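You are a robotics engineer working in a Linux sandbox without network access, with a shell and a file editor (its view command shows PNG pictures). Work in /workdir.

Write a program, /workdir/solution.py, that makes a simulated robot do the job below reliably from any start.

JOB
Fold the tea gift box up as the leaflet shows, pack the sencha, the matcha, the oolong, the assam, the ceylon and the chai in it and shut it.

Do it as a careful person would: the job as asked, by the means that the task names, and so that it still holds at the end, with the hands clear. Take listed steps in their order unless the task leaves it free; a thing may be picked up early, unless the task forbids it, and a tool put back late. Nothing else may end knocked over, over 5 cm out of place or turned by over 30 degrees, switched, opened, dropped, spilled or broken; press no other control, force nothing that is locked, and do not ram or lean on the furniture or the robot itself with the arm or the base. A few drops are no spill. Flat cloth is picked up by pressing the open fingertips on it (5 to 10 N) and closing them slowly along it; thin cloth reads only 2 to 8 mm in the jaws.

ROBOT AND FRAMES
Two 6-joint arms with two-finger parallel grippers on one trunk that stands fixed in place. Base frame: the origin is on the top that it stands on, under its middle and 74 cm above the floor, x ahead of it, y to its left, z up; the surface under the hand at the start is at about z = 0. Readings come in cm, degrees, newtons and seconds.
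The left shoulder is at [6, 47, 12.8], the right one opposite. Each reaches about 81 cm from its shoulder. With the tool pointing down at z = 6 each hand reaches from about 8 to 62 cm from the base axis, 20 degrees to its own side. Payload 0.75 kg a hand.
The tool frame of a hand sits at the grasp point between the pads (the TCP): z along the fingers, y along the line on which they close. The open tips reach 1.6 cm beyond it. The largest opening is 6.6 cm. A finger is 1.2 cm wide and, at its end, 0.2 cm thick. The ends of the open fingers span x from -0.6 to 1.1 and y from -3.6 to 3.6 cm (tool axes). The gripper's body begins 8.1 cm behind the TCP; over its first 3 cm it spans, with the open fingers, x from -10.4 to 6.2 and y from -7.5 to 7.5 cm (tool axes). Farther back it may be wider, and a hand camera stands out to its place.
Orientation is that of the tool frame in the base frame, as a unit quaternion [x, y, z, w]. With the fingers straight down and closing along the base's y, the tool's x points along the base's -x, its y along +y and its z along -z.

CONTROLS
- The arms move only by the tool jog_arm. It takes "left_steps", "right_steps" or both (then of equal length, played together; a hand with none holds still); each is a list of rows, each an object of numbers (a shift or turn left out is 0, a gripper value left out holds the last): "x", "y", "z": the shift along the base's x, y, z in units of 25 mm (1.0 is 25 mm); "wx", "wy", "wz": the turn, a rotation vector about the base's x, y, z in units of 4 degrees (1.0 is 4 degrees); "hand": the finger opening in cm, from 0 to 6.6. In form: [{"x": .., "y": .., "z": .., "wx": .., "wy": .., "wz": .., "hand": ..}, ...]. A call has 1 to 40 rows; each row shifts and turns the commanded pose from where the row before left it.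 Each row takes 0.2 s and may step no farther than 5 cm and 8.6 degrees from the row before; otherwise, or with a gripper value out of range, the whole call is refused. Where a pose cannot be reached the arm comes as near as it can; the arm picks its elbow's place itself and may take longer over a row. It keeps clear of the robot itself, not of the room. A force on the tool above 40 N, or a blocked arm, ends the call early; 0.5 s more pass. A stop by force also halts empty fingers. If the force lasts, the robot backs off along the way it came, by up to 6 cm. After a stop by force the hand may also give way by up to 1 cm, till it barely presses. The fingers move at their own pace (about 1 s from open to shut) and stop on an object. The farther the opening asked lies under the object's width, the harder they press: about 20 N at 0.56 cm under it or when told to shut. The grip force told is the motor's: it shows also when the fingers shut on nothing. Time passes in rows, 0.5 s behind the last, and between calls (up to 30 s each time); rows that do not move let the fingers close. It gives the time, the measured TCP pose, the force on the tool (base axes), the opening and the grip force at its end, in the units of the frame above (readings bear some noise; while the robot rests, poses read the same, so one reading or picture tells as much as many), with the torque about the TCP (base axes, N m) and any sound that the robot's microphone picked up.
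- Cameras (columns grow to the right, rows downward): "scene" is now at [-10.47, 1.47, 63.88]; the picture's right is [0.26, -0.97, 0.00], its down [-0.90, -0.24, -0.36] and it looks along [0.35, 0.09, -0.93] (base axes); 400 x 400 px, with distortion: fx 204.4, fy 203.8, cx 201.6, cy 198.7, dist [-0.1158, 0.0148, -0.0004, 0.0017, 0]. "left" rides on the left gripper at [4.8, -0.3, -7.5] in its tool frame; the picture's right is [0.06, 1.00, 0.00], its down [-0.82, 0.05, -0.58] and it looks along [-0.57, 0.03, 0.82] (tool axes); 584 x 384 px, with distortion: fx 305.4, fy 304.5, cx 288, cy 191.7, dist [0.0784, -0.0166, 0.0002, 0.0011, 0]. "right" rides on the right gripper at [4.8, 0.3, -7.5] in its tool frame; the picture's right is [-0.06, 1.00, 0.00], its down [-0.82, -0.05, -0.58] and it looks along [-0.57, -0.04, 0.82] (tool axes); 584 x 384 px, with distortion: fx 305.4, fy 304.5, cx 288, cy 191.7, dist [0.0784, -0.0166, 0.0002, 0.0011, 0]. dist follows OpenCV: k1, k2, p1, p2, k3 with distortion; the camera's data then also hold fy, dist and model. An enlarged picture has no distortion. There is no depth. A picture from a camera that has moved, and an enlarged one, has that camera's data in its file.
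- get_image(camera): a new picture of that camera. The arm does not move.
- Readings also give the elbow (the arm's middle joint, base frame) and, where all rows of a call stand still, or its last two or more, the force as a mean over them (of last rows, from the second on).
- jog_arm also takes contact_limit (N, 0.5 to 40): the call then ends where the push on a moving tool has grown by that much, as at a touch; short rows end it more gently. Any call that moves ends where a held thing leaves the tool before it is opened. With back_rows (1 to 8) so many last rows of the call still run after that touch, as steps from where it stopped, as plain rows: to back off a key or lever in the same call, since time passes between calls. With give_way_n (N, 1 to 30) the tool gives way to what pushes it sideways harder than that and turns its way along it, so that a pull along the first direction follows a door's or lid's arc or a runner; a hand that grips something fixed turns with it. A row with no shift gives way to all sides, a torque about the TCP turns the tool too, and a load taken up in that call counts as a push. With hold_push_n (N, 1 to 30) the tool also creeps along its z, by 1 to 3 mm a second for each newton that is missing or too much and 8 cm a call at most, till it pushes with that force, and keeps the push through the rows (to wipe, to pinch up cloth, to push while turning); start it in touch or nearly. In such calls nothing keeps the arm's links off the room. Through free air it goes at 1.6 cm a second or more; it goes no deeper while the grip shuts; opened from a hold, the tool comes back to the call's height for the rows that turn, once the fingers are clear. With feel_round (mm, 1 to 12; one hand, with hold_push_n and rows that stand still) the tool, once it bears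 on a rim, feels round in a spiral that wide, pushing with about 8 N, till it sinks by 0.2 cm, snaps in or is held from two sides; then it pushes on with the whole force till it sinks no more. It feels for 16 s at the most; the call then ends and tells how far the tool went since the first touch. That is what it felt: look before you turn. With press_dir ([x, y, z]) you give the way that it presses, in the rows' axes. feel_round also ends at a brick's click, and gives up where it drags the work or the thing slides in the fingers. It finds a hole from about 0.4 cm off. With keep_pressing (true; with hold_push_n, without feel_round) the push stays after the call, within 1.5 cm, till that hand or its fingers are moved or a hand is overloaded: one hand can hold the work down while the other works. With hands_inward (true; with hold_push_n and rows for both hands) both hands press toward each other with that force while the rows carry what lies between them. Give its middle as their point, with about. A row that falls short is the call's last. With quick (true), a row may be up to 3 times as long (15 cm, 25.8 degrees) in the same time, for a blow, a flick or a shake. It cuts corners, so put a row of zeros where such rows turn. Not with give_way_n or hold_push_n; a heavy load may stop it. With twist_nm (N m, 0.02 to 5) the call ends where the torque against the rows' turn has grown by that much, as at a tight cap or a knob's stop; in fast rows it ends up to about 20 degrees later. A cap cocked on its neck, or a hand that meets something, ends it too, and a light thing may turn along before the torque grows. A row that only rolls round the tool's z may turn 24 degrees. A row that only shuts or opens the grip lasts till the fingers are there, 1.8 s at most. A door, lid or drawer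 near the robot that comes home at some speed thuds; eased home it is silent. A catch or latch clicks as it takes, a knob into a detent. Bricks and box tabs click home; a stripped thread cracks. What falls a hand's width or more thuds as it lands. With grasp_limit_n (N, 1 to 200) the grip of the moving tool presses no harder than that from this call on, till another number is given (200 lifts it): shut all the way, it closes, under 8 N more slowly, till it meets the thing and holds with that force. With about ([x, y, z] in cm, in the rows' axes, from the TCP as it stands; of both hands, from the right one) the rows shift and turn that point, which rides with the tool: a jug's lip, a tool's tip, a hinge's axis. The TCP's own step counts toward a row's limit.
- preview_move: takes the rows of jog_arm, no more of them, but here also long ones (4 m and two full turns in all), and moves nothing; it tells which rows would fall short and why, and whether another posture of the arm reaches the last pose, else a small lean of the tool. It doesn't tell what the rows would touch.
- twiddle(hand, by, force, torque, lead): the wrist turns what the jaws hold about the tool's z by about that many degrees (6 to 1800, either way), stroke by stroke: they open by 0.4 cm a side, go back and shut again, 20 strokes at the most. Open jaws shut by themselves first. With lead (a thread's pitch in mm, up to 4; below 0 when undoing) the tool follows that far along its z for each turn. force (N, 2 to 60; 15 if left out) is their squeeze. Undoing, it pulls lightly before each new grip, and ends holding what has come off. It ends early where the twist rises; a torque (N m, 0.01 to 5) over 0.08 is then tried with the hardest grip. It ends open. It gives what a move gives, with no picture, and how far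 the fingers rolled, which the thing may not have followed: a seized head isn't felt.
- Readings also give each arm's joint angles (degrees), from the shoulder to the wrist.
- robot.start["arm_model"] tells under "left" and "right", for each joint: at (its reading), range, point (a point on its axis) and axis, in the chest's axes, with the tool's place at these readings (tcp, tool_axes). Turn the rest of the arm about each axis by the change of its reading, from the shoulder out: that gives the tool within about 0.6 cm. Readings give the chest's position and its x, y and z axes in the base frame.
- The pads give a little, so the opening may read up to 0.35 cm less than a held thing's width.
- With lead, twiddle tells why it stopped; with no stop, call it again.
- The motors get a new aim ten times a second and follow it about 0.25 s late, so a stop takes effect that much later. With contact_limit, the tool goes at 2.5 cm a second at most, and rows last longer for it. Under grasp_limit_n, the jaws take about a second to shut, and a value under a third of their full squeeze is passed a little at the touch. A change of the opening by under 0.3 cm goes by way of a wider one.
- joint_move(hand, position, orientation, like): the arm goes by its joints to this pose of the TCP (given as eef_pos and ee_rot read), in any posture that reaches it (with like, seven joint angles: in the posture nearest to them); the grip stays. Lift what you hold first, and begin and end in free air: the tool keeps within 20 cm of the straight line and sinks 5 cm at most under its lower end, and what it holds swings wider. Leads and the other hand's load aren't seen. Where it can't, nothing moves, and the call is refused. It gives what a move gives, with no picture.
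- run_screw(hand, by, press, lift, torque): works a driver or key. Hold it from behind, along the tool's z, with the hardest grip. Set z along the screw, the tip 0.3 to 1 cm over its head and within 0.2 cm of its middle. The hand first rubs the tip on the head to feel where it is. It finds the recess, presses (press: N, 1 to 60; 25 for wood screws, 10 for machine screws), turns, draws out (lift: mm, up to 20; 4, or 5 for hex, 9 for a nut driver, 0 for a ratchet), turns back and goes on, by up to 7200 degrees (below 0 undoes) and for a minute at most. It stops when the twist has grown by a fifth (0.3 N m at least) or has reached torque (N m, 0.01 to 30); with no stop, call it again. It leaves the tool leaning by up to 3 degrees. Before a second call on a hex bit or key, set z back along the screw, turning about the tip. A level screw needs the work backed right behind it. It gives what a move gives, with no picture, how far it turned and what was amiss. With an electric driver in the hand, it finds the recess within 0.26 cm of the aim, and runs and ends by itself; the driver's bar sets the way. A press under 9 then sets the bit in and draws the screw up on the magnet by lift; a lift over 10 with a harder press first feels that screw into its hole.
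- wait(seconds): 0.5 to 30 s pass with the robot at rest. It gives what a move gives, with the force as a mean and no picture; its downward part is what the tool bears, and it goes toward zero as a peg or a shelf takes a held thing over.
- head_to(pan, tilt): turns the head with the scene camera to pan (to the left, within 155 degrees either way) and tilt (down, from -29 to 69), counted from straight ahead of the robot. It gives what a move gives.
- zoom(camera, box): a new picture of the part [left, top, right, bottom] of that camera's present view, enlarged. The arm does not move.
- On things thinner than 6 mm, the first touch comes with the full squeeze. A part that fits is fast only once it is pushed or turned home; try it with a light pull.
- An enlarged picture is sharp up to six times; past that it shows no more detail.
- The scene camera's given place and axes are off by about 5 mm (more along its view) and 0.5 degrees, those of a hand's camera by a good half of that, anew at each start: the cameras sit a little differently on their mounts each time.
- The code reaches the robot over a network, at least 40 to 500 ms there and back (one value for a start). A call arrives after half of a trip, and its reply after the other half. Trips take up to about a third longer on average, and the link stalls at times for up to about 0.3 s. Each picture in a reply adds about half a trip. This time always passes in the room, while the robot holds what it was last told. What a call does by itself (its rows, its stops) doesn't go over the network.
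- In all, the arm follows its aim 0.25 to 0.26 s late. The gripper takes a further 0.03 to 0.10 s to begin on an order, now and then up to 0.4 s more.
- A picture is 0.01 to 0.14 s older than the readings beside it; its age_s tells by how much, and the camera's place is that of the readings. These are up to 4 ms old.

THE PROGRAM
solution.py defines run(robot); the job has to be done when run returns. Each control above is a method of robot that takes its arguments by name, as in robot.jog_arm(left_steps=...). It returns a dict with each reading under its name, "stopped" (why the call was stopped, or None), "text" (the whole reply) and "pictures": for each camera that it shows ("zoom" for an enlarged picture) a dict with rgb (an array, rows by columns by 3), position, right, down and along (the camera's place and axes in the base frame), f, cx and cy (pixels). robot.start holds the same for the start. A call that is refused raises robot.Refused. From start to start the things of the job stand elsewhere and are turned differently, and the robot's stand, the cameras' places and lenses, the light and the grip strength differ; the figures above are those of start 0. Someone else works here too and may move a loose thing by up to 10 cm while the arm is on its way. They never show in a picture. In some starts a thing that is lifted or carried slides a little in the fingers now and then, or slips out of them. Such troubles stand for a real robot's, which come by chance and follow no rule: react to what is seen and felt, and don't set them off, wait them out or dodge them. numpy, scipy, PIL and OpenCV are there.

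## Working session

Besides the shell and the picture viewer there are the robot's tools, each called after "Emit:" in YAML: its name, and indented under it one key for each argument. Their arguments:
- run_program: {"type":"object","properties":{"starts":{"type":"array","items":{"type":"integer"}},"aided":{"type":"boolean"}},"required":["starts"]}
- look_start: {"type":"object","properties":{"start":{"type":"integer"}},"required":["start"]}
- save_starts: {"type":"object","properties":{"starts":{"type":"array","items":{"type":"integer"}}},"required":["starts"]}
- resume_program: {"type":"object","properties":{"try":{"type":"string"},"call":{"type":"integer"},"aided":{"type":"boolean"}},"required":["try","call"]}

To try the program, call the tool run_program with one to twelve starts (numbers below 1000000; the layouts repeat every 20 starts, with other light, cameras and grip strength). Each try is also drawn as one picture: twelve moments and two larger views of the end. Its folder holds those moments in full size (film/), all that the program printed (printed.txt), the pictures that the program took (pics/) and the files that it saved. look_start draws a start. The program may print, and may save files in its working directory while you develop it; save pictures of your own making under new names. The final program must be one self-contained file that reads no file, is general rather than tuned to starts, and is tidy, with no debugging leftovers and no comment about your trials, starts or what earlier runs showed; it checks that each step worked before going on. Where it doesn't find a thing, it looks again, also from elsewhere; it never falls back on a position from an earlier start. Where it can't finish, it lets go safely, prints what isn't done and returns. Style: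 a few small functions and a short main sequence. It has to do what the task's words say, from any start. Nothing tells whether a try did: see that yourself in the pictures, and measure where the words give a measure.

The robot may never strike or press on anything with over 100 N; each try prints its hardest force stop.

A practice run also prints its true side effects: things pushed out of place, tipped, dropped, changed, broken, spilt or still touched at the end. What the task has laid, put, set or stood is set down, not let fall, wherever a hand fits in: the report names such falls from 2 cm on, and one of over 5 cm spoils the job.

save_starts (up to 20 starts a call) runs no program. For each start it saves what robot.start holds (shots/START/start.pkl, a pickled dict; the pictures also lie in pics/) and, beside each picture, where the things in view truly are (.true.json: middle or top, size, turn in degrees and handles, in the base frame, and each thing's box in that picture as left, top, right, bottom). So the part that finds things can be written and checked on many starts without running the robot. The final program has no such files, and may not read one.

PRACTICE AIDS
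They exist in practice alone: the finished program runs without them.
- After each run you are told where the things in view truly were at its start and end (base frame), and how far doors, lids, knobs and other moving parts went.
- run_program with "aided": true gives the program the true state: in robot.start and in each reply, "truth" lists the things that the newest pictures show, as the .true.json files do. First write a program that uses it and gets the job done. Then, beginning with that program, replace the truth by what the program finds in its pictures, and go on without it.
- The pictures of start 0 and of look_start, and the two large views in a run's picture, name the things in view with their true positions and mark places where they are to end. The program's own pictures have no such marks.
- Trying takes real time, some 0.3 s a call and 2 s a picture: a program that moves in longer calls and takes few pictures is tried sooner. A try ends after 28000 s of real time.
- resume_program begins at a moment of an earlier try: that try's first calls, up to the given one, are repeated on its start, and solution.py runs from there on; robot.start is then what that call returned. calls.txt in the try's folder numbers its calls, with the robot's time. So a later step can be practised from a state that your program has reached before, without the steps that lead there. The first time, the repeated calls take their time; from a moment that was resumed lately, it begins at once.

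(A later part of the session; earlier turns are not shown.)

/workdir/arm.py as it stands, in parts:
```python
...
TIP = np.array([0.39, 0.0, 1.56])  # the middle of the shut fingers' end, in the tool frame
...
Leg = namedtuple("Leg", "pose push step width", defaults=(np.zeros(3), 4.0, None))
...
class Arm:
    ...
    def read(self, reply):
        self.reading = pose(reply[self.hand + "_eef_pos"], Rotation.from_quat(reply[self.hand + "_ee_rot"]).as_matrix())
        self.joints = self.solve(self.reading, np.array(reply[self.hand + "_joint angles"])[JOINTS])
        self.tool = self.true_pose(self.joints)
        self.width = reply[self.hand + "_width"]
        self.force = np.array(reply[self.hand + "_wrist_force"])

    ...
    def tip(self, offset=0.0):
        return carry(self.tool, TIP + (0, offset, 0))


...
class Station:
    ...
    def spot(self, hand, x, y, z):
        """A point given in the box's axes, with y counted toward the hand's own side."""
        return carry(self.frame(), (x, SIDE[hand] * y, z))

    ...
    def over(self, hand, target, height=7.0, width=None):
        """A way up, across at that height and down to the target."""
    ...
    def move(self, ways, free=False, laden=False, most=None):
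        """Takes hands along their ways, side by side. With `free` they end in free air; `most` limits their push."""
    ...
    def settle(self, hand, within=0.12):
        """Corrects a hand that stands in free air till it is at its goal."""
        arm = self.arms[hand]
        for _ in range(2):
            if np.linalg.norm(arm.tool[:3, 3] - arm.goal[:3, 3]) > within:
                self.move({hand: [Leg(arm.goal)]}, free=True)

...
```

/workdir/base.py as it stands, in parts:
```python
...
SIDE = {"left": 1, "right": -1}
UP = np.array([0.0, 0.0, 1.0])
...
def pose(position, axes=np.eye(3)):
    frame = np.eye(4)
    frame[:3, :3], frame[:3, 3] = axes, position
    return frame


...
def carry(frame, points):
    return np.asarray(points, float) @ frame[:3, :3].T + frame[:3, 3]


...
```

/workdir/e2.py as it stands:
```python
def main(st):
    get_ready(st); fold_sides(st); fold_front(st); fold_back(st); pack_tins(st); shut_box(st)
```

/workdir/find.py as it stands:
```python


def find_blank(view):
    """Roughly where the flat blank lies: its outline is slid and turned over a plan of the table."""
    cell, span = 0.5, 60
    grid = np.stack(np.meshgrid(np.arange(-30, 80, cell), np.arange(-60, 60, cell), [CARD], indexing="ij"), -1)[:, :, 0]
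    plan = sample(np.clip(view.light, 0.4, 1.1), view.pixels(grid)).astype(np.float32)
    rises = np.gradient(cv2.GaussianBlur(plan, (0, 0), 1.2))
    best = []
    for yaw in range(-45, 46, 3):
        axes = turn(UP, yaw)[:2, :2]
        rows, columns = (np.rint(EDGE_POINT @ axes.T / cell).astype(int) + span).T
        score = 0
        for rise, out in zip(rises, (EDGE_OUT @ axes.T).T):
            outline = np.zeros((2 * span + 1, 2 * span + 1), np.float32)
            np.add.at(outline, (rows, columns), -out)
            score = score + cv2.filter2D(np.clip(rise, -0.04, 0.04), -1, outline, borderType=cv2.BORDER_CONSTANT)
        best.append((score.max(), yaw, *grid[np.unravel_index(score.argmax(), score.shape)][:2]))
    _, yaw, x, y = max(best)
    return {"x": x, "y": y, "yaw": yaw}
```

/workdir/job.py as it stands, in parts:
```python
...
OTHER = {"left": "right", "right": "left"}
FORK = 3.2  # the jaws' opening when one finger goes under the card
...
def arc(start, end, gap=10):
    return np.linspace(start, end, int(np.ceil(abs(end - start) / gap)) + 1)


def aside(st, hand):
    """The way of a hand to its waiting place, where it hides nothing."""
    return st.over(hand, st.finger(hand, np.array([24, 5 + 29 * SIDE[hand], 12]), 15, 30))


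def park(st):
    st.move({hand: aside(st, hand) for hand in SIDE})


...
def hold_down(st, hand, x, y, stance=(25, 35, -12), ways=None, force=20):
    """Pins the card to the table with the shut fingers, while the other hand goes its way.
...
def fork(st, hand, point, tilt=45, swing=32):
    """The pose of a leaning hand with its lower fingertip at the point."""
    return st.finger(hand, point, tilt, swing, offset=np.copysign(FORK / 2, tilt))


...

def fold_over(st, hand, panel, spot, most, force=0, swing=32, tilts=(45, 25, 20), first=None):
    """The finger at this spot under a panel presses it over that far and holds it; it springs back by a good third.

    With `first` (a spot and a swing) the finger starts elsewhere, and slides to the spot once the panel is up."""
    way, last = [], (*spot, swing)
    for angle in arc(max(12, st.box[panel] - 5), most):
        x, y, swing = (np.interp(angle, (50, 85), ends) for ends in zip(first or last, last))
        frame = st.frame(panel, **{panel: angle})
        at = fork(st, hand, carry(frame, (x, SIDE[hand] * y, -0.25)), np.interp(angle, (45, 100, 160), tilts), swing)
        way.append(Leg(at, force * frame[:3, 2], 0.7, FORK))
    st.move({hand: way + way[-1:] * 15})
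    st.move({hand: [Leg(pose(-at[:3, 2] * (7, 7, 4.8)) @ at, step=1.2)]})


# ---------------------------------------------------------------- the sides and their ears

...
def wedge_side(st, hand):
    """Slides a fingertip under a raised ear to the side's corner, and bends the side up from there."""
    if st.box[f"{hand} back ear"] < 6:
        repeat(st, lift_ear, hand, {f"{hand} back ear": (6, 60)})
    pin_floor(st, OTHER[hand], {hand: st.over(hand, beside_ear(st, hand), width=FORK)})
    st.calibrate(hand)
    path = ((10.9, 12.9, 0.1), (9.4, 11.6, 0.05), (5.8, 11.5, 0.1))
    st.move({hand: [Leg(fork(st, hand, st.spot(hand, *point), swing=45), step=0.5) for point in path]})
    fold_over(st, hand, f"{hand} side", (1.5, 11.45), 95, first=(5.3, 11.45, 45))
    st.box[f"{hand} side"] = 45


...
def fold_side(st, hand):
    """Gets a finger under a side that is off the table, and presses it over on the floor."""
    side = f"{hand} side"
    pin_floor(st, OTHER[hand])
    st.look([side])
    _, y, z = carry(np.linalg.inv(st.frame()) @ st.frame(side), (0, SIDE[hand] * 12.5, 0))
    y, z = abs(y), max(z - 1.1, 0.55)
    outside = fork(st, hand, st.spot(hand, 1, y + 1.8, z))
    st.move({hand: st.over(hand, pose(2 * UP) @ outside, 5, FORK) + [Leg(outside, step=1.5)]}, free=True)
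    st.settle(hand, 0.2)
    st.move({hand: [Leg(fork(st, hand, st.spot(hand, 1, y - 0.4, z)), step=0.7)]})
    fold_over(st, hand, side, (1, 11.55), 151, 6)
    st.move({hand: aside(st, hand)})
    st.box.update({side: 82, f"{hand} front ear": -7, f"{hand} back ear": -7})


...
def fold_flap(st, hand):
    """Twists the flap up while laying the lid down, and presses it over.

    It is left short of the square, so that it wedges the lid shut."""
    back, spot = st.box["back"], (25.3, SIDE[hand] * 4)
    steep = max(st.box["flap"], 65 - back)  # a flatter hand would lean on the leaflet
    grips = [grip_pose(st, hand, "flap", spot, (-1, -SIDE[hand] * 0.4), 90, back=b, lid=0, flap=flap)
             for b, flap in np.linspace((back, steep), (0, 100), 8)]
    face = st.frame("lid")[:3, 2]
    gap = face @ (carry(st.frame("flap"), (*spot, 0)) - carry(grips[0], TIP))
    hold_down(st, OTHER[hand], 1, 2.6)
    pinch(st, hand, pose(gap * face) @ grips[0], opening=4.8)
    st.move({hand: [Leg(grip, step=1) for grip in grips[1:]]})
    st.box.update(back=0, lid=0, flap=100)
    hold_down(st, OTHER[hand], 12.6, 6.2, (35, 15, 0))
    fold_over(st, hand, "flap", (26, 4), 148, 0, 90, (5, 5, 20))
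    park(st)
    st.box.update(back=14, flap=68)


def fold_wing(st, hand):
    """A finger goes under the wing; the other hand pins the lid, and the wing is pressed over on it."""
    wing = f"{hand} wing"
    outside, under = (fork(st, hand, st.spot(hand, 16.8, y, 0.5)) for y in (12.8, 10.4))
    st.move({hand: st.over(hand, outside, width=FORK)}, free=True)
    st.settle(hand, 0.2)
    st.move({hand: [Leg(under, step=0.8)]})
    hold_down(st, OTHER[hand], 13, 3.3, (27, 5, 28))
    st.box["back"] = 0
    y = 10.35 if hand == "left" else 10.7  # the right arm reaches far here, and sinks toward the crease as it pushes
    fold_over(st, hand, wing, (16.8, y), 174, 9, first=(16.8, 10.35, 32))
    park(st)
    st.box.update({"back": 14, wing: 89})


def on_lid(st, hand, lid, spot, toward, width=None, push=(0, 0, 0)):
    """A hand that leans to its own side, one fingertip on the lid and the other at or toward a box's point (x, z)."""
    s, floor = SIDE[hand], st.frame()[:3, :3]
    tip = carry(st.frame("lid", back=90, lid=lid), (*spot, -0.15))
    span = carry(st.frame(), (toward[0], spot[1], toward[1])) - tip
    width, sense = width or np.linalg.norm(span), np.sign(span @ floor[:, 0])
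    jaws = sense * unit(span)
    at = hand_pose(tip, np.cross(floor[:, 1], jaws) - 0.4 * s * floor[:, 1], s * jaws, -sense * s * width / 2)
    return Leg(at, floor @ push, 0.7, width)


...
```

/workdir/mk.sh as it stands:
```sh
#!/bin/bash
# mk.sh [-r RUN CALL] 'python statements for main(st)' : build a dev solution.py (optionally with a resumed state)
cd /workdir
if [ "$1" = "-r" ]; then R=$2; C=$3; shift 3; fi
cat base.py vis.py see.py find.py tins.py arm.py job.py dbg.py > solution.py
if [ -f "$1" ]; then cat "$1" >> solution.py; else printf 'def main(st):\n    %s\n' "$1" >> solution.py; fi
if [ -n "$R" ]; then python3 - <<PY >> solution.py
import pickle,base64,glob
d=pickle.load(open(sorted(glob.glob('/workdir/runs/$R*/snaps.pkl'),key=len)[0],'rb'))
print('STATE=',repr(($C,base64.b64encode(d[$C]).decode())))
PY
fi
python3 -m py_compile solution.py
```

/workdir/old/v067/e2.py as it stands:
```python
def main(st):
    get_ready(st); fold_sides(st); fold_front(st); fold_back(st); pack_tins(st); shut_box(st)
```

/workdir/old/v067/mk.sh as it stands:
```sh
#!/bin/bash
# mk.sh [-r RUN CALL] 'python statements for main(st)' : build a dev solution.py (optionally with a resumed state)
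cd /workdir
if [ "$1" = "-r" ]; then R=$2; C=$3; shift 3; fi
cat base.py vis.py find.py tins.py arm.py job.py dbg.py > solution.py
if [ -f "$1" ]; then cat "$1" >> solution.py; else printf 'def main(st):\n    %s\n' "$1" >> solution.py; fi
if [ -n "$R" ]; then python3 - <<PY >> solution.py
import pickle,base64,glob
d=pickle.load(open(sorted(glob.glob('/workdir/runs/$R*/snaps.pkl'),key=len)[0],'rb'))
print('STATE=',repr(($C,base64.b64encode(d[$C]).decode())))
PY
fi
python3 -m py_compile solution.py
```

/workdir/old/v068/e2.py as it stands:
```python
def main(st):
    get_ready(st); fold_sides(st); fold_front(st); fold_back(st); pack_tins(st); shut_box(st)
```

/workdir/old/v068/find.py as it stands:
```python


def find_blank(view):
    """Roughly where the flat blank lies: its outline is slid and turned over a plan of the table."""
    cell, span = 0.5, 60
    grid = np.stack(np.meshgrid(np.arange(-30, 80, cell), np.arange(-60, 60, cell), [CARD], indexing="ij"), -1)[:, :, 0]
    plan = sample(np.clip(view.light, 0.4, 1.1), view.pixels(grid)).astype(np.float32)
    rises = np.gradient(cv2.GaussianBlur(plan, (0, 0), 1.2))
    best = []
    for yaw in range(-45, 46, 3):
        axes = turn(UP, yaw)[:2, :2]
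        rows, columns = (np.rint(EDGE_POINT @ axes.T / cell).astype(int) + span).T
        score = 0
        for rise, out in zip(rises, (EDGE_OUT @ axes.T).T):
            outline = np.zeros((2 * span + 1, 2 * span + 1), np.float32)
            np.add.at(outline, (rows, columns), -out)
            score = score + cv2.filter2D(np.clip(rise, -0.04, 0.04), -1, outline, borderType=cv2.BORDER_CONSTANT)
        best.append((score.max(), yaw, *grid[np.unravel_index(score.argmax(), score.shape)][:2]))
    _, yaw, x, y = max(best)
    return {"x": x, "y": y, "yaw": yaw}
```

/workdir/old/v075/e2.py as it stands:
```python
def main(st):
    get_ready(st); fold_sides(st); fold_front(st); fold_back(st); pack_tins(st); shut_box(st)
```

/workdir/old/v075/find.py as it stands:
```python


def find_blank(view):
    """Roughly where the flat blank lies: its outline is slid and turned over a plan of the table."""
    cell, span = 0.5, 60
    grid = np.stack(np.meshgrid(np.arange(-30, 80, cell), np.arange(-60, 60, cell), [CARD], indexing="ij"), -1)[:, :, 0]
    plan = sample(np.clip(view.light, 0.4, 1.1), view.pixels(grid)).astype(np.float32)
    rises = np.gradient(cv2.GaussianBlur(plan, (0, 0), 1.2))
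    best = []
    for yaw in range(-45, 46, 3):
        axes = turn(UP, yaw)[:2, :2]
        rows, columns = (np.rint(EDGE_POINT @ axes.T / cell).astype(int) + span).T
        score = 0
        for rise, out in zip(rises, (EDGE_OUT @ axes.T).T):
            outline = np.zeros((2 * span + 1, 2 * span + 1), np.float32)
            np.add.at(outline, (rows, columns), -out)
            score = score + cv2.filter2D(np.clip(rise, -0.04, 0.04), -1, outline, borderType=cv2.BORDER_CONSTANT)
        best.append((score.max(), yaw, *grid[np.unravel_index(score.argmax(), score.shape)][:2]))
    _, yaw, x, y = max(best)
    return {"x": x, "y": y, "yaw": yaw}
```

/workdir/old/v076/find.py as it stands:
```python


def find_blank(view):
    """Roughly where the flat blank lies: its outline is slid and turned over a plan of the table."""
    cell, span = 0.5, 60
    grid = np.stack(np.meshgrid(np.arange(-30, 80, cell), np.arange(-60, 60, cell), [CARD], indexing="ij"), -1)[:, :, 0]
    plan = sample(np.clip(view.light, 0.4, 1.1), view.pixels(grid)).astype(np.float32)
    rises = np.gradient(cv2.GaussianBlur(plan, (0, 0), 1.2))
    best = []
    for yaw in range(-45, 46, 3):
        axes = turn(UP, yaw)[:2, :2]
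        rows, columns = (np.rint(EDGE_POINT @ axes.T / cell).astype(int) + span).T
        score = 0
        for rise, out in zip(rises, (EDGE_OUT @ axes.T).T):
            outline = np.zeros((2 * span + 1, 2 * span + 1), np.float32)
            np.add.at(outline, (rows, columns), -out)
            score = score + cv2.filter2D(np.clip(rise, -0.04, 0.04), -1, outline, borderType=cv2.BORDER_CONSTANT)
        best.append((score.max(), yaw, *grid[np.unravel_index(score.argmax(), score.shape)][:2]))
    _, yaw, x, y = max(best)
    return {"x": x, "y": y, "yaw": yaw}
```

```bash
cd /workdir && cp job.py old/job_083.py && python3 - <<'EOF'
s=open('job.py').read()
a=s.index('def fold_over(')
b=s.index('# ---------------------------------------------------------------- the sides')
s=s[:a]+'''def get_under(st, hand, panel, x, edge):
    """Slides a finger under a panel that stands off the table, at that point of its edge (in the flat blank)."""
    _, y, z = carry(np.linalg.inv(st.frame()) @ st.frame(panel), (x, SIDE[hand] * edge, 0))
    y, z = abs(y), max(z - 1.1, 0.55)
    outside = fork(st, hand, st.spot(hand, x, y + 1.8, z))
    st.move({hand: st.over(hand, pose(2 * UP) @ outside, 5, FORK) + [Leg(outside, step=1.5)]}, free=True)
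    st.settle(hand, 0.2)
    st.move({hand: [Leg(fork(st, hand, st.spot(hand, x, y - 0.4, z)), step=0.7)]})


def folding(st, hand, panel, spot, most, force=0, swing=32, tilts=(45, 25, 20), first=None):
    """The way of a finger that lies at this spot under a panel, folds it that far and then presses with that force.

    With `first` (an x and a swing) the finger starts elsewhere, and slides to the spot once the panel is up."""
    way, last = [], (spot[0], swing)
    for angle in arc(max(12, st.box[panel] - 5), most):
        x, swing = (np.interp(angle, (50, 85), ends) for ends in zip(first or last, last))
        frame, tilt = st.frame(panel, **{panel: angle}), np.interp(angle, (45, 100, 160), tilts)
        at = fork(st, hand, carry(frame, (x, SIDE[hand] * spot[1], -0.25)), tilt, swing)
        way.append(Leg(at, step=0.7, width=FORK))
    return way + [Leg(at, force * frame[:3, 2])]


def crease(st, hand, way):
    """Goes a way that folds a panel, holds it there and draws back; the panel springs back by a good third."""
    at = way[-1].pose
    st.move({hand: way + way[-1:] * 13})
    st.move({hand: [Leg(pose(-at[:3, 2] * (7, 7, 4.8)) @ at, step=1.2)]})


'''+s[b:]
s=s.replace('''    fold_over(st, hand, f"{hand} side", (1.5, 11.45), 95, first=(5.3, 11.45, 45))''','''    crease(st, hand, folding(st, hand, f"{hand} side", (1.5, 11.45), 95, first=(5.3, 45)))''')
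a=s.index('    _, y, z = carry(np.linalg.inv(st.frame()) @ st.frame(side)')
b=s.index('    st.move({hand: aside(st, hand)})',a)
s=s[:a]+'''    get_under(st, hand, side, 1, 12.5)
    crease(st, hand, folding(st, hand, side, (1, 11.55), 151, 6))
'''+s[b:]
s=s.replace('''    fold_over(st, hand, "flap", (26, 4), 148, 0, 90, (5, 5, 20))''','''    crease(st, hand, folding(st, hand, "flap", (26, 4), 148, 0, 90, (5, 5, 20)))''')
a=s.index('def fold_wing(')
b=s.index('def on_lid(')
s=s[:a]+'''def fold_wing(st, hand):
    """A finger goes under the wing; the other hand pins the lid, and the wing is pressed over on it."""
    arm, wing, inward = st.arms[hand], f"{hand} wing", -SIDE[hand] * st.frame()[:3, 1]
    flat = st.box[wing] < 25
    if flat:
        outside, under = (fork(st, hand, st.spot(hand, 16.8, y, 0.5)) for y in (12.8, 10.4))
        st.move({hand: st.over(hand, outside, width=FORK)}, free=True)
        st.settle(hand, 0.2)
        st.move({hand: [Leg(under, step=0.8)]})
    hold_down(st, OTHER[hand], 13, 3.3, (27, 5, 28))
    st.box["back"] = 0
    if not flat:
        get_under(st, hand, wing, 16.8, 11.3)
    way = folding(st, hand, wing, (16.8, 10.35), 174, 5)
    st.move({hand: way[:-8]})
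    lag = inward @ (carry(arm.goal, TIP) - arm.tip())  # a finger that trails would press down on the crease itself
    leads = np.linspace(1, 0.3, 9) * np.clip(1.5 * (lag - 0.3), 0, 1.5)
    crease(st, hand, [leg._replace(pose=pose(lead * inward) @ leg.pose) for leg, lead in zip(way[-9:], leads)])
    park(st)
    st.box.update({"back": 14, wing: 89})


'''+s[b:]
open('job.py','w').write(s)
EOF
grep -n fold_over job.py; awk 'length>120' job.py; ./mk.sh e2.py && timeout 500 python3 fake.py 4 2>&1 | tail -5
./mk.sh -r 077_start112 165 'fold_wing(st,"right"); st.look(["right wing","back"])'
```

```text
  bring_lid_over:1230<back_the_box:1243 left jump -25.5; right leaflet 1.0; 
  bring_lid_over:1234<back_the_box:1243 right leaflet 1.0; 
  bring_lid_over:1235<back_the_box:1243 right leaflet 1.1; 
  tuck_flap:1269<shut_lid:1281 left pole 2.9; 
time 617 []
```

Emit:
resume_program:
  try: "077_start112"
  call: 165
  aided: true

```text
start 112: the program ran to its end; ended at 422 s after 8 calls; force stops 0; side effects: none; picture: runs/084_start112/film.png
truly, at the start (base frame, cm): tea gift box middle [16.9, 8.3, 0.2], turned -96.0 degrees; sencha middle [6.3, 29.7, 1.0], turned -136.0 degrees; tea gift box inside top [17.0, 8.3, 0.3], turned -96.0 degrees; matcha middle [6.0, -10.7, 1.0], turned -81.0 degrees; oolong middle [14.6, 30.6, 1.0], turned -64.0 degrees; assam middle [14.4, -9.8, 1.0], turned -93.0 degrees; ceylon middle [20.7, 26.5, 1.0], turned -86.0 degrees; chai middle [22.0, -12.4, 1.0], turned -82.0 degrees; tea gift box right back ear middle [24.5, -3.0, 0.2], turned to 0.0 degrees (shut 90.0, open 0.0); tea gift box right lid wing middle [33.3, -3.0, 0.2], turned to 0.0 degrees (shut 90.0, open 0.0); tea gift box back wall middle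 [25.7, 7.3, 0.2], turned to 0.0 degrees (shut 90.0, open 0.0); tea gift box lid middle [34.1, 6.3, 0.2], turned to 0.0 degrees (shut 90.0, open 0.0); orange t-shirt middle [41.0, 52.3, 2.2], its own corners (two of the hem, then the upper outer ends) [[38.7, 57.3, 0.3], [41.6, 51.9, 0.2], [34.8, 49.1, 0.1], [52.5, 56.7, 0.2]], the middle of its top edge [44.5, 47.8, 0.2], 22% lying open; tea gift box right side middle [15.7, -2.1, 0.2], turned to -0.0 degrees (shut 90.0, open 0.0); tea gift box lid flap middle [42.0, 5.4, 0.2], turned to -0.1 degrees (shut 90.0, open 0.0); box leaflet middle [52.8, 4.2, 13.4], turned -96.0 degrees
truly, at the end (base frame, cm): tea gift box middle [15.0, 10.0, 0.2], turned -91.0 degrees; sencha middle [6.4, 31.2, 1.0], turned -137.0 degrees; tea gift box inside top [15.2, 10.0, 0.3], turned -91.0 degrees; matcha middle [6.0, -10.7, 1.0], turned -81.0 degrees; oolong middle [14.6, 30.6, 1.0], turned -64.0 degrees; assam middle [14.4, -9.8, 1.0], turned -93.0 degrees; ceylon middle [20.7, 26.5, 1.0], turned -86.0 degrees; chai middle [22.0, -12.4, 1.0], turned -82.0 degrees; tea gift box left lid wing middle [32.5, 19.2, 2.6], turned to 0.9 degrees (shut 90.0, open 0.0); tea gift box left side middle [15.1, 18.2, 2.4], turned to 89.0 degrees (shut 90.0, open 0.0); tea gift box left back ear middle [21.3, 15.6, 2.4], turned to 92.6 degrees (shut 90.0, open 0.0); orange t-shirt middle [41.0, 52.3, 2.2], its own corners (two of the hem, then the upper outer ends) [[38.7, 57.3, 0.3], [41.6, 51.9, 0.2], [34.8, 49.1, 0.1], [52.5, 56.7, 0.2]], the middle of its top edge [44.5, 47.8, 0.2], 22% lying open; tea gift box back wall middle [23.9, 9.9, 0.7], turned to 12.9 degrees (shut 90.0, open 0.0); tea gift box lid middle [32.1, 9.8, 2.5], turned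 to -0.0 degrees (shut 90.0, open 0.0); tea gift box lid flap middle [38.4, 9.7, 5.7], turned to 67.1 degrees (shut 90.0, open 0.0); tea gift box right lid wing middle [31.9, 2.3, 4.2], turned to 97.1 degrees (shut 90.0, open 0.0)
truly, parts that move: tea gift box right back ear turns from 90 (shut) to 0 (open) degrees: 0 at the start, 0 to 93 on the way, 93 at the end; tea gift box right lid wing turns from 90 (shut) to 0 (open) degrees: 0 at the start, 0 to 172 on the way, 97.1 at the end; tea gift box back wall turns from 90 (shut) to 0 (open) degrees: 0 at the start, 0 to 12.9 on the way, 12.9 at the end; tea gift box lid turns from 90 (shut) to 0 (open) degrees: 0 at the start, 0 to 0.2 on the way, -0 at the end; tea gift box right side turns from 90 (shut) to 0 (open) degrees: -0 at the start, -0 to 88.9 on the way, 88.9 at the end; tea gift box lid flap turns from 90 (shut) to 0 (open) degrees: -0.1 at the start, -0.1 to 67.2 on the way, 67.1 at the end; tea gift box left lid wing turns from 90 (shut) to 0 (open) degrees: 0.4 at the start, 0.4 to 0.9 on the way, 0.9 at the end; tea gift box left side turns from 90 (shut) to 0 (open) degrees: 89 at the start, 89 to 89 on the way, 89 at the end
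```

```bash
cd /workdir && cat runs/084_start112/log.txt; ./mk.sh -r 077_start112 173 'fine(0); fold_wing(st,"right"); st.look(["right wing","back"])'
```

```text
== fold_wing right #165
#166 405s  r 16.2,-11.7,1.7 e 0.0,0.1,0.1 F -1,0,6 w3.2 | x=14.8 y=10.5 yaw=-4 RBE=93 flap=67 back=11 RS=89 LBE=93
#167 406s  r 16.4,-9.5,1.5 e 0.2,-0.1,-0.1 F -3,-4,2 w3.2 | 
#168 410s  l 13.3,3.4,0.3 e 0.3,0.1,-0.0 F 4,-3,16 | RW=12 LS=89
#169 412s  r 17.2,-6.8,3.4 e 1.2,-0.8,-0.1 F -4,-13,3 w3.2 | x=15.3 y=10.0 yaw=-1 RW=66
#170 418s  r 17.1,-3.9,1.2 e 1.1,-0.3,-0.2 F 5,3,13 w3.1 | RW=172
#171 419s  r 17.4,-6.4,4.8 e 0.2,-0.7,-1.1 F 3,9,-2 w3.2 | RW=97
#172 422s  l 7.7,24.6,12.2 e -0.3,0.2,0.2 F 4,-1,-0 | r 12.8,-33.9,12.2 e 0.2,-0.4,0.2 F 3,4,-1 w3.2 | x=15.0 back=13
#173 look  | off yaw=1 RW=2 | unseen 
DONE
```

Emit:
resume_program:
  try: "077_start112"
  call: 173
  aided: true

```text
start 112: the program ran to its end; ended at 444 s after 10 calls; force stops 0; side effects: none; picture: runs/085_start112/film.png
truly, at the start (base frame, cm): tea gift box middle [16.9, 8.3, 0.2], turned -96.0 degrees; sencha middle [6.3, 29.7, 1.0], turned -136.0 degrees; tea gift box inside top [17.0, 8.3, 0.3], turned -96.0 degrees; matcha middle [6.0, -10.7, 1.0], turned -81.0 degrees; oolong middle [14.6, 30.6, 1.0], turned -64.0 degrees; assam middle [14.4, -9.8, 1.0], turned -93.0 degrees; ceylon middle [20.7, 26.5, 1.0], turned -86.0 degrees; chai middle [22.0, -12.4, 1.0], turned -82.0 degrees; tea gift box right back ear middle [24.5, -3.0, 0.2], turned to 0.0 degrees (shut 90.0, open 0.0); tea gift box right lid wing middle [33.3, -3.0, 0.2], turned to 0.0 degrees (shut 90.0, open 0.0); tea gift box back wall middle [25.7, 7.3, 0.2], turned to 0.0 degrees (shut 90.0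, open 0.0); tea gift box lid middle [34.1, 6.3, 0.2], turned to 0.0 degrees (shut 90.0, open 0.0); orange t-shirt middle [41.0, 52.3, 2.2], its own corners (two of the hem, then the upper outer ends) [[38.7, 57.3, 0.3], [41.6, 51.9, 0.2], [34.8, 49.1, 0.1], [52.5, 56.7, 0.2]], the middle of its top edge [44.5, 47.8, 0.2], 22% lying open; tea gift box right side middle [15.7, -2.1, 0.2], turned to -0.0 degrees (shut 90.0, open 0.0); tea gift box lid flap middle [42.0, 5.4, 0.2], turned to -0.1 degrees (shut 90.0, open 0.0); box leaflet middle [52.8, 4.2, 13.4], turned -96.0 degrees
truly, at the end (base frame, cm): tea gift box middle [15.4, 9.6, 0.2], turned -89.0 degrees; sencha middle [6.4, 31.2, 1.0], turned -137.0 degrees; tea gift box inside top [15.5, 9.6, 0.3], turned -89.0 degrees; matcha middle [6.0, -10.7, 1.0], turned -81.0 degrees; oolong middle [14.6, 30.6, 1.0], turned -64.0 degrees; assam middle [14.4, -9.8, 1.0], turned -93.0 degrees; ceylon middle [20.7, 26.5, 1.0], turned -86.0 degrees; chai middle [22.0, -12.4, 1.0], turned -82.0 degrees; tea gift box left lid wing middle [32.5, 19.3, 2.7], turned to 0.8 degrees (shut 90.0, open 0.0); tea gift box left side middle [15.2, 17.8, 2.4], turned to 89.0 degrees (shut 90.0, open 0.0); tea gift box left back ear middle [21.5, 15.3, 2.4], turned to 92.6 degrees (shut 90.0, open 0.0); orange t-shirt middle [41.0, 52.3, 2.2], its own corners (two of the hem, then the upper outer ends) [[38.7, 57.3, 0.3], [41.6, 51.9, 0.2], [34.8, 49.1, 0.1], [52.5, 56.7, 0.2]], the middle of its top edge [44.5, 47.8, 0.2], 22% lying open; tea gift box lid middle [32.4, 9.9, 2.6], turned to 0.0 degrees (shut 90.0, open 0.0); tea gift box back wall middle [24.2, 9.7, 0.7], turned to 13.5 degrees (shut 90.0, open 0.0); tea gift box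 lid flap middle [38.6, 10.0, 5.9], turned to 67.0 degrees (shut 90.0, open 0.0); tea gift box right lid wing middle [32.4, 2.4, 4.3], turned to 96.2 degrees (shut 90.0, open 0.0)
truly, parts that move: tea gift box right back ear turns from 90 (shut) to 0 (open) degrees: 0 at the start, 0 to 93 on the way, 92.9 at the end; tea gift box right lid wing turns from 90 (shut) to 0 (open) degrees: 0 at the start, 0 to 172 on the way, 96.2 at the end; tea gift box back wall turns from 90 (shut) to 0 (open) degrees: 0 at the start, 0 to 13.5 on the way, 13.5 at the end; tea gift box lid turns from 90 (shut) to 0 (open) degrees: 0 at the start, 0 to 0.2 on the way, 0 at the end; tea gift box right side turns from 90 (shut) to 0 (open) degrees: -0 at the start, -0 to 88.9 on the way, 88.9 at the end; tea gift box lid flap turns from 90 (shut) to 0 (open) degrees: -0.1 at the start, -0.1 to 67.2 on the way, 67 at the end; tea gift box left lid wing turns from 90 (shut) to 0 (open) degrees: 0.4 at the start, 0.4 to 0.8 on the way, 0.8 at the end; tea gift box left side turns from 90 (shut) to 0 (open) degrees: 89 at the start, 89 to 89 on the way, 89 at the end
```

```bash
cd /workdir && cat runs/085_start112/log.txt
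```

```text
== fold_wing right #173
#174 426s  l 12.9,3.4,0.2 e -0.1,0.1,-0.1 F -2,1,20 | x=15.6 y=9.6 yaw=1 back=12 LBE=93 flap=67 RBE=93 LS=89 RW=41
#175 429s  r 16.0,-11.2,2.4 e -0.2,0.1,-0.1 F -1,1,6 w3.2 | 
#176 430s  r 16.0,-11.2,2.4 e -0.2,0.2,-0.0 F -2,0,6 w3.2 | 
#177 431s  r 15.9,-11.2,2.3 e -0.3,0.2,-0.1 F -4,-1,5 w3.2 | 
#178 432s  r 16.9,-9.6,2.3 e 0.7,-0.5,-0.2 F -4,-4,1 w3.2 | 
#179 434s  r 17.0,-7.1,3.5 e 1.0,-0.9,0.0 F -6,-11,4 w3.2 | RW=69
#180 440s  r 17.8,-4.4,1.2 e 1.8,-0.8,-0.2 F 3,0,10 w3.1 | RW=172
#181 441s  r 18.0,-6.3,4.9 e 0.8,-0.8,-1.0 F 1,1,-4 w3.2 | RW=97
#182 444s  l 9.5,24.9,11.7 e -0.1,0.4,-0.3 F 4,-3,0 | r 9.5,-34.1,12.1 e 0.5,-0.6,0.1 F 3,4,-1 w3.2 | x=15.4
#183 look  | off RW=2 | unseen 
DONE
```

```bash
cd /workdir && ./mk.sh e2.py
```

```text
(no output)
```

Emit:
run_program:
  starts: [142,143,144,145,146,147,148,149,150,151,152,153]
  aided: true

```text
start 142: the program ran to its end; ended at 663 s after 295 calls; force stops 0; side effects: none; picture: runs/086_start142/film.png
truly, at the start (base frame, cm): tea gift box middle [16.7, 5.4, 0.2], turned -91.0 degrees; sencha middle [5.3, 26.4, 1.0], turned -97.0 degrees; tea gift box inside top [16.8, 5.4, 0.3], turned -91.0 degrees; matcha middle [4.4, -10.5, 1.0], turned -111.0 degrees; oolong middle [12.0, 27.4, 1.0], turned -90.0 degrees; assam middle [10.9, -14.1, 1.0], turned -83.0 degrees; ceylon middle [23.8, 27.2, 1.0], turned -76.0 degrees; chai middle [21.9, -13.2, 1.0], turned -77.0 degrees; tea gift box left back ear middle [25.8, 15.6, 0.2], turned to 0.0 degrees (shut 90.0, open 0.0); tea gift box left lid wing middle [34.5, 14.4, 0.2], turned to 0.0 degrees (shut 90.0, open 0.0); tea gift box left side middle [16.9, 15.8, 0.2], turned to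 -0.0 degrees (shut 90.0, open 0.0); orange t-shirt middle [41.0, 52.3, 2.2], its own corners (two of the hem, then the upper outer ends) [[38.7, 57.3, 0.3], [41.6, 51.9, 0.2], [34.8, 49.1, 0.1], [52.5, 56.7, 0.2]], the middle of its top edge [44.5, 47.8, 0.2], 22% lying open; tea gift box back wall middle [25.6, 5.2, 0.2], turned to 0.0 degrees (shut 90.0, open 0.0); tea gift box left front ear middle [7.7, 16.0, 0.2], turned to -0.0 degrees (shut 90.0, open 0.0); tea gift box lid middle [34.0, 5.0, 0.2], turned to 0.0 degrees (shut 90.0, open 0.0); box leaflet middle [52.8, 4.6, 13.4], turned -91.0 degrees
truly, at the end (base frame, cm): tea gift box middle [13.3, 8.8, 0.2], turned -94.0 degrees; tea gift box inside top [13.4, 8.8, 0.3], turned -94.0 degrees; tea gift box left side middle [13.8, 16.9, 2.4], turned to 89.7 degrees (shut 90.0, open 0.0); tea gift box left lid wing middle [14.3, 16.4, 2.6], turned to 92.5 degrees (shut 90.0, open 0.0); tea gift box left back ear middle [20.0, 14.0, 2.4], turned to 89.4 degrees (shut 90.0, open 0.0); orange t-shirt middle [41.0, 52.3, 2.2], its own corners (two of the hem, then the upper outer ends) [[38.7, 57.3, 0.3], [41.6, 51.9, 0.2], [34.8, 49.1, 0.1], [52.5, 56.7, 0.2]], the middle of its top edge [44.5, 47.8, 0.2], 22% lying open; tea gift box back wall middle [20.0, 8.4, 2.4], turned to 87.4 degrees (shut 90.0, open 0.0); tea gift box right back ear middle [19.2, 2.8, 2.4], turned to 89.5 degrees (shut 90.0, open 0.0); tea gift box right side middle [12.8, 0.6, 2.4], turned to 89.7 degrees (shut 90.0, open 0.0); tea gift box right lid wing middle [13.3, 1.3, 2.6], turned to 96.7 degrees (shut 90.0, open 0.0); tea gift box lid middle [14.0, 8.7, 4.3], turned to 95.6 degrees (shut 90.0, open 0.0); tea gift box wall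 top middle [6.9, 9.2, 4.7], turned to 87.0 degrees (shut 90.0, open 0.0); tea gift box lid flap middle [7.8, 9.1, 2.2], turned to 84.0 degrees (shut 90.0, open 0.0); tea gift box inner wall middle [7.3, 9.2, 2.5], turned to 92.1 degrees (shut 90.0, open 0.0); tea gift box front wall middle [6.6, 9.2, 2.4], turned to 89.4 degrees (shut 90.0, open 0.0); teal shorts middle [16.4, 70.5, 1.8], its own corners (two of the hem, then the upper outer ends) [[10.8, 71.4, 0.1], [20.5, 72.1, 0.1], [27.8, 71.3, 0.2], [20.8, 67.9, 0.1]], the middle of its top edge [28.2, 65.2, 0.6], 41% lying open
truly, parts that move: tea gift box left back ear turns from 90 (shut) to 0 (open) degrees: 0 at the start, -21.7 to 91.9 on the way, 89.4 at the end; tea gift box left lid wing turns from 90 (shut) to 0 (open) degrees: 0 at the start, 0 to 165.4 on the way, 92.5 at the end; tea gift box left side turns from 90 (shut) to 0 (open) degrees: -0 at the start, -0 to 143.7 on the way, 89.7 at the end; tea gift box back wall turns from 90 (shut) to 0 (open) degrees: 0 at the start, -2.2 to 90.6 on the way, 87.4 at the end; tea gift box left front ear turns from 90 (shut) to 0 (open) degrees: -0 at the start, -21.1 to 132 on the way, 89.6 at the end; tea gift box lid turns from 90 (shut) to 0 (open) degrees: 0 at the start, -0.5 to 95.6 on the way, 95.6 at the end; tea gift box right side turns from 90 (shut) to 0 (open) degrees: -0 at the start, -0 to 137.6 on the way, 89.7 at the end; tea gift box right front ear turns from 90 (shut) to 0 (open) degrees: -0 at the start, -6.4 to 104.9 on the way, 89.6 at the end

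start 143: the program ran to its end; ended at 479 s after 194 calls; force stops 0; side effects: tea box front is still touched; picture: runs/086_start143/film.png
truly, at the start (base frame, cm): tea gift box middle [16.7, 10.5, 0.2], turned -98.0 degrees; sencha middle [2.3, 25.8, 1.0], turned -123.0 degrees; tea gift box inside top [16.9, 10.5, 0.3], turned -98.0 degrees; matcha middle [7.5, -11.5, 1.0], turned -82.0 degrees; oolong middle [14.7, 29.8, 1.0], turned -76.0 degrees; assam middle [13.6, -12.5, 1.0], turned -77.0 degrees; ceylon middle [22.4, 29.1, 1.0], turned -108.0 degrees; chai middle [23.2, -11.6, 1.0], turned -100.0 degrees; tea gift box right lid wing middle [32.8, -1.2, 0.2], turned to 0.0 degrees (shut 90.0, open 0.0); tea gift box right back ear middle [24.0, -1.0, 0.2], turned to 0.0 degrees (shut 90.0, open 0.0); tea gift box lid middle [33.9, 8.1, 0.2], turned to 0.0 degrees (shut 90.0, open 0.0); tea gift box back wall middle [25.5, 9.3, 0.2], turned to 0.0 degrees (shut 90.0, open 0.0); tea gift box right side middle [15.2, 0.2, 0.2], turned to -0.0 degrees (shut 90.0, open 0.0); tea gift box lid flap middle [41.7, 6.9, 0.2], turned to -0.1 degrees (shut 90.0, open 0.0); box leaflet middle [52.5, 5.4, 13.4], turned -98.0 degrees; tea gift box left lid wing middle [35.5, 17.3, 0.2], turned to 0.0 degrees (shut 90.0, open 0.0)
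truly, at the end (base frame, cm): tea gift box middle [12.7, 8.0, 2.0], turned -99.0 degrees; sencha middle [3.1, 29.8, 1.0], turned -128.0 degrees; tea gift box inside top [12.9, 7.9, 2.1], turned -99.0 degrees; matcha middle [7.5, -11.5, 1.0], turned -82.0 degrees; oolong middle [14.7, 29.8, 1.0], turned -76.0 degrees; assam middle [13.6, -12.5, 1.0], turned -77.0 degrees; ceylon middle [30.1, 27.2, 1.0], turned -106.0 degrees; chai middle [23.2, -11.6, 1.0], turned -100.0 degrees; tea gift box left side middle [14.6, 16.0, 4.1], turned to 89.1 degrees (shut 90.0, open 0.0); tea gift box left back ear middle [20.1, 12.5, 2.5], turned to 92.5 degrees (shut 90.0, open 0.0); tea gift box right lid wing middle [28.5, -2.5, 1.8], turned to 89.9 degrees (shut 90.0, open 0.0); tea gift box left lid wing middle [31.3, 14.4, 0.2], turned to 0.5 degrees (shut 90.0, open 0.0); orange t-shirt middle [41.0, 52.3, 2.2], its own corners (two of the hem, then the upper outer ends) [[38.7, 57.3, 0.3], [41.6, 51.9, 0.2], [34.8, 49.1, 0.1], [52.5, 56.7, 0.2]], the middle of its top edge [44.5, 47.8, 0.2], 22% lying open; tea gift box right back ear middle [18.2, 1.3, 2.5], turned to 92.8 degrees (shut 90.0, open 0.0); tea gift box right side middle [11.9, -0.2, 4.1], turned to 88.9 degrees (shut 90.0, open 0.0); tea gift box wall top middle [7.8, 8.8, 8.0], turned to 85.8 degrees (shut 90.0, open 0.0)
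truly, parts that move: tea gift box right lid wing turns from 90 (shut) to 0 (open) degrees: 0 at the start, 0 to 160.7 on the way, 89.9 at the end; tea gift box right back ear turns from 90 (shut) to 0 (open) degrees: 0 at the start, -20.6 to 94.3 on the way, 92.8 at the end; tea gift box lid turns from 90 (shut) to 0 (open) degrees: 0 at the start, -0.5 to 9 on the way, 0.2 at the end; tea gift box back wall turns from 90 (shut) to 0 (open) degrees: 0 at the start, -2.6 to 37.8 on the way, 16 at the end; tea gift box right side turns from 90 (shut) to 0 (open) degrees: -0 at the start, -0 to 143.6 on the way, 88.9 at the end; tea gift box lid flap turns from 90 (shut) to 0 (open) degrees: -0.1 at the start, -0.1 to 116.6 on the way, 64.7 at the end; tea gift box left lid wing turns from 90 (shut) to 0 (open) degrees: 0 at the start, 0 to 10.1 on the way, 0.5 at the end; tea gift box left side turns from 90 (shut) to 0 (open) degrees: -0 at the start, -0 to 147.2 on the way, 89.1 at the end

start 144: the program ran to its end; ended at 611 s after 287 calls; force stops 0; side effects: none; picture: runs/086_start144/film.png
truly, at the start (base frame, cm): tea gift box middle [17.0, 12.6, 0.2], turned -99.0 degrees; sencha middle [3.3, 30.6, 1.0], turned -120.0 degrees; tea gift box inside top [17.2, 12.6, 0.3], turned -99.0 degrees; matcha middle [4.3, -11.2, 1.0], turned -93.0 degrees; oolong middle [14.0, 30.2, 1.0], turned -107.0 degrees; assam middle [11.0, -11.3, 1.0], turned -81.0 degrees; ceylon middle [22.3, 29.3, 1.0], turned -107.0 degrees; chai middle [19.3, -9.5, 1.0], turned -67.0 degrees; orange t-shirt middle [41.0, 52.3, 2.2], its own corners (two of the hem, then the upper outer ends) [[38.7, 57.3, 0.3], [41.6, 51.9, 0.2], [34.8, 49.1, 0.1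], [52.5, 56.7, 0.2]], the middle of its top edge [44.5, 47.8, 0.2], 22% lying open; tea gift box left back ear middle [27.4, 21.5, 0.2], turned to 0.0 degrees (shut 90.0, open 0.0); tea gift box left lid wing middle [35.9, 19.1, 0.2], turned to 0.0 degrees (shut 90.0, open 0.0); tea gift box left side middle [18.7, 22.9, 0.2], turned to -0.0 degrees (shut 90.0, open 0.0); tea gift box left front ear middle [9.6, 24.4, 0.2], turned to -0.0 degrees (shut 90.0, open 0.0); tea gift box back wall middle [25.8, 11.2, 0.2], turned to 0.0 degrees (shut 90.0, open 0.0); tea gift box lid middle [34.1, 9.8, 0.2], turned to 0.0 degrees (shut 90.0, open 0.0); box leaflet middle [52.7, 6.8, 13.4], turned -99.0 degrees
truly, at the end (base frame, cm): tea gift box middle [13.5, 11.6, 0.2], turned -95.0 degrees; tea gift box inside top [13.7, 11.6, 0.3], turned -95.0 degrees; tea gift box left side middle [14.2, 19.8, 2.4], turned to 89.7 degrees (shut 90.0, open 0.0); tea gift box left lid wing middle [14.7, 19.1, 2.7], turned to 96.2 degrees (shut 90.0, open 0.0); tea gift box back wall middle [20.3, 11.1, 2.4], turned to 87.4 degrees (shut 90.0, open 0.0); orange t-shirt middle [41.0, 52.3, 2.2], its own corners (two of the hem, then the upper outer ends) [[38.7, 57.3, 0.3], [41.6, 51.9, 0.2], [34.8, 49.1, 0.1], [52.5, 56.7, 0.2]], the middle of its top edge [44.5, 47.8, 0.2], 22% lying open; tea gift box lid middle [14.2, 11.6, 4.3], turned to 95.5 degrees (shut 90.0, open 0.0); tea gift box wall top middle [7.2, 12.1, 4.7], turned to 86.8 degrees (shut 90.0, open 0.0); tea gift box lid flap middle [8.0, 12.1, 2.2], turned to 84.1 degrees (shut 90.0, open 0.0); tea gift box inner wall middle [7.6, 12.1, 2.5], turned to 92.3 degrees (shut 90.0, open 0.0); tea gift box front wall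 middle [6.9, 12.2, 2.4], turned to 89.4 degrees (shut 90.0, open 0.0); tea gift box right back ear middle [19.4, 5.5, 2.4], turned to 89.4 degrees (shut 90.0, open 0.0); tea gift box right side middle [12.9, 3.5, 2.4], turned to 90.1 degrees (shut 90.0, open 0.0); tea gift box right lid wing middle [13.4, 4.1, 2.7], turned to 96.7 degrees (shut 90.0, open 0.0); box leaflet middle [53.2, 8.2, 13.3], turned -100.0 degrees; teal shorts middle [16.4, 70.5, 1.8], its own corners (two of the hem, then the upper outer ends) [[10.8, 71.4, 0.1], [20.5, 72.1, 0.1], [27.8, 71.3, 0.2], [20.8, 67.9, 0.1]], the middle of its top edge [28.2, 65.2, 0.6], 41% lying open
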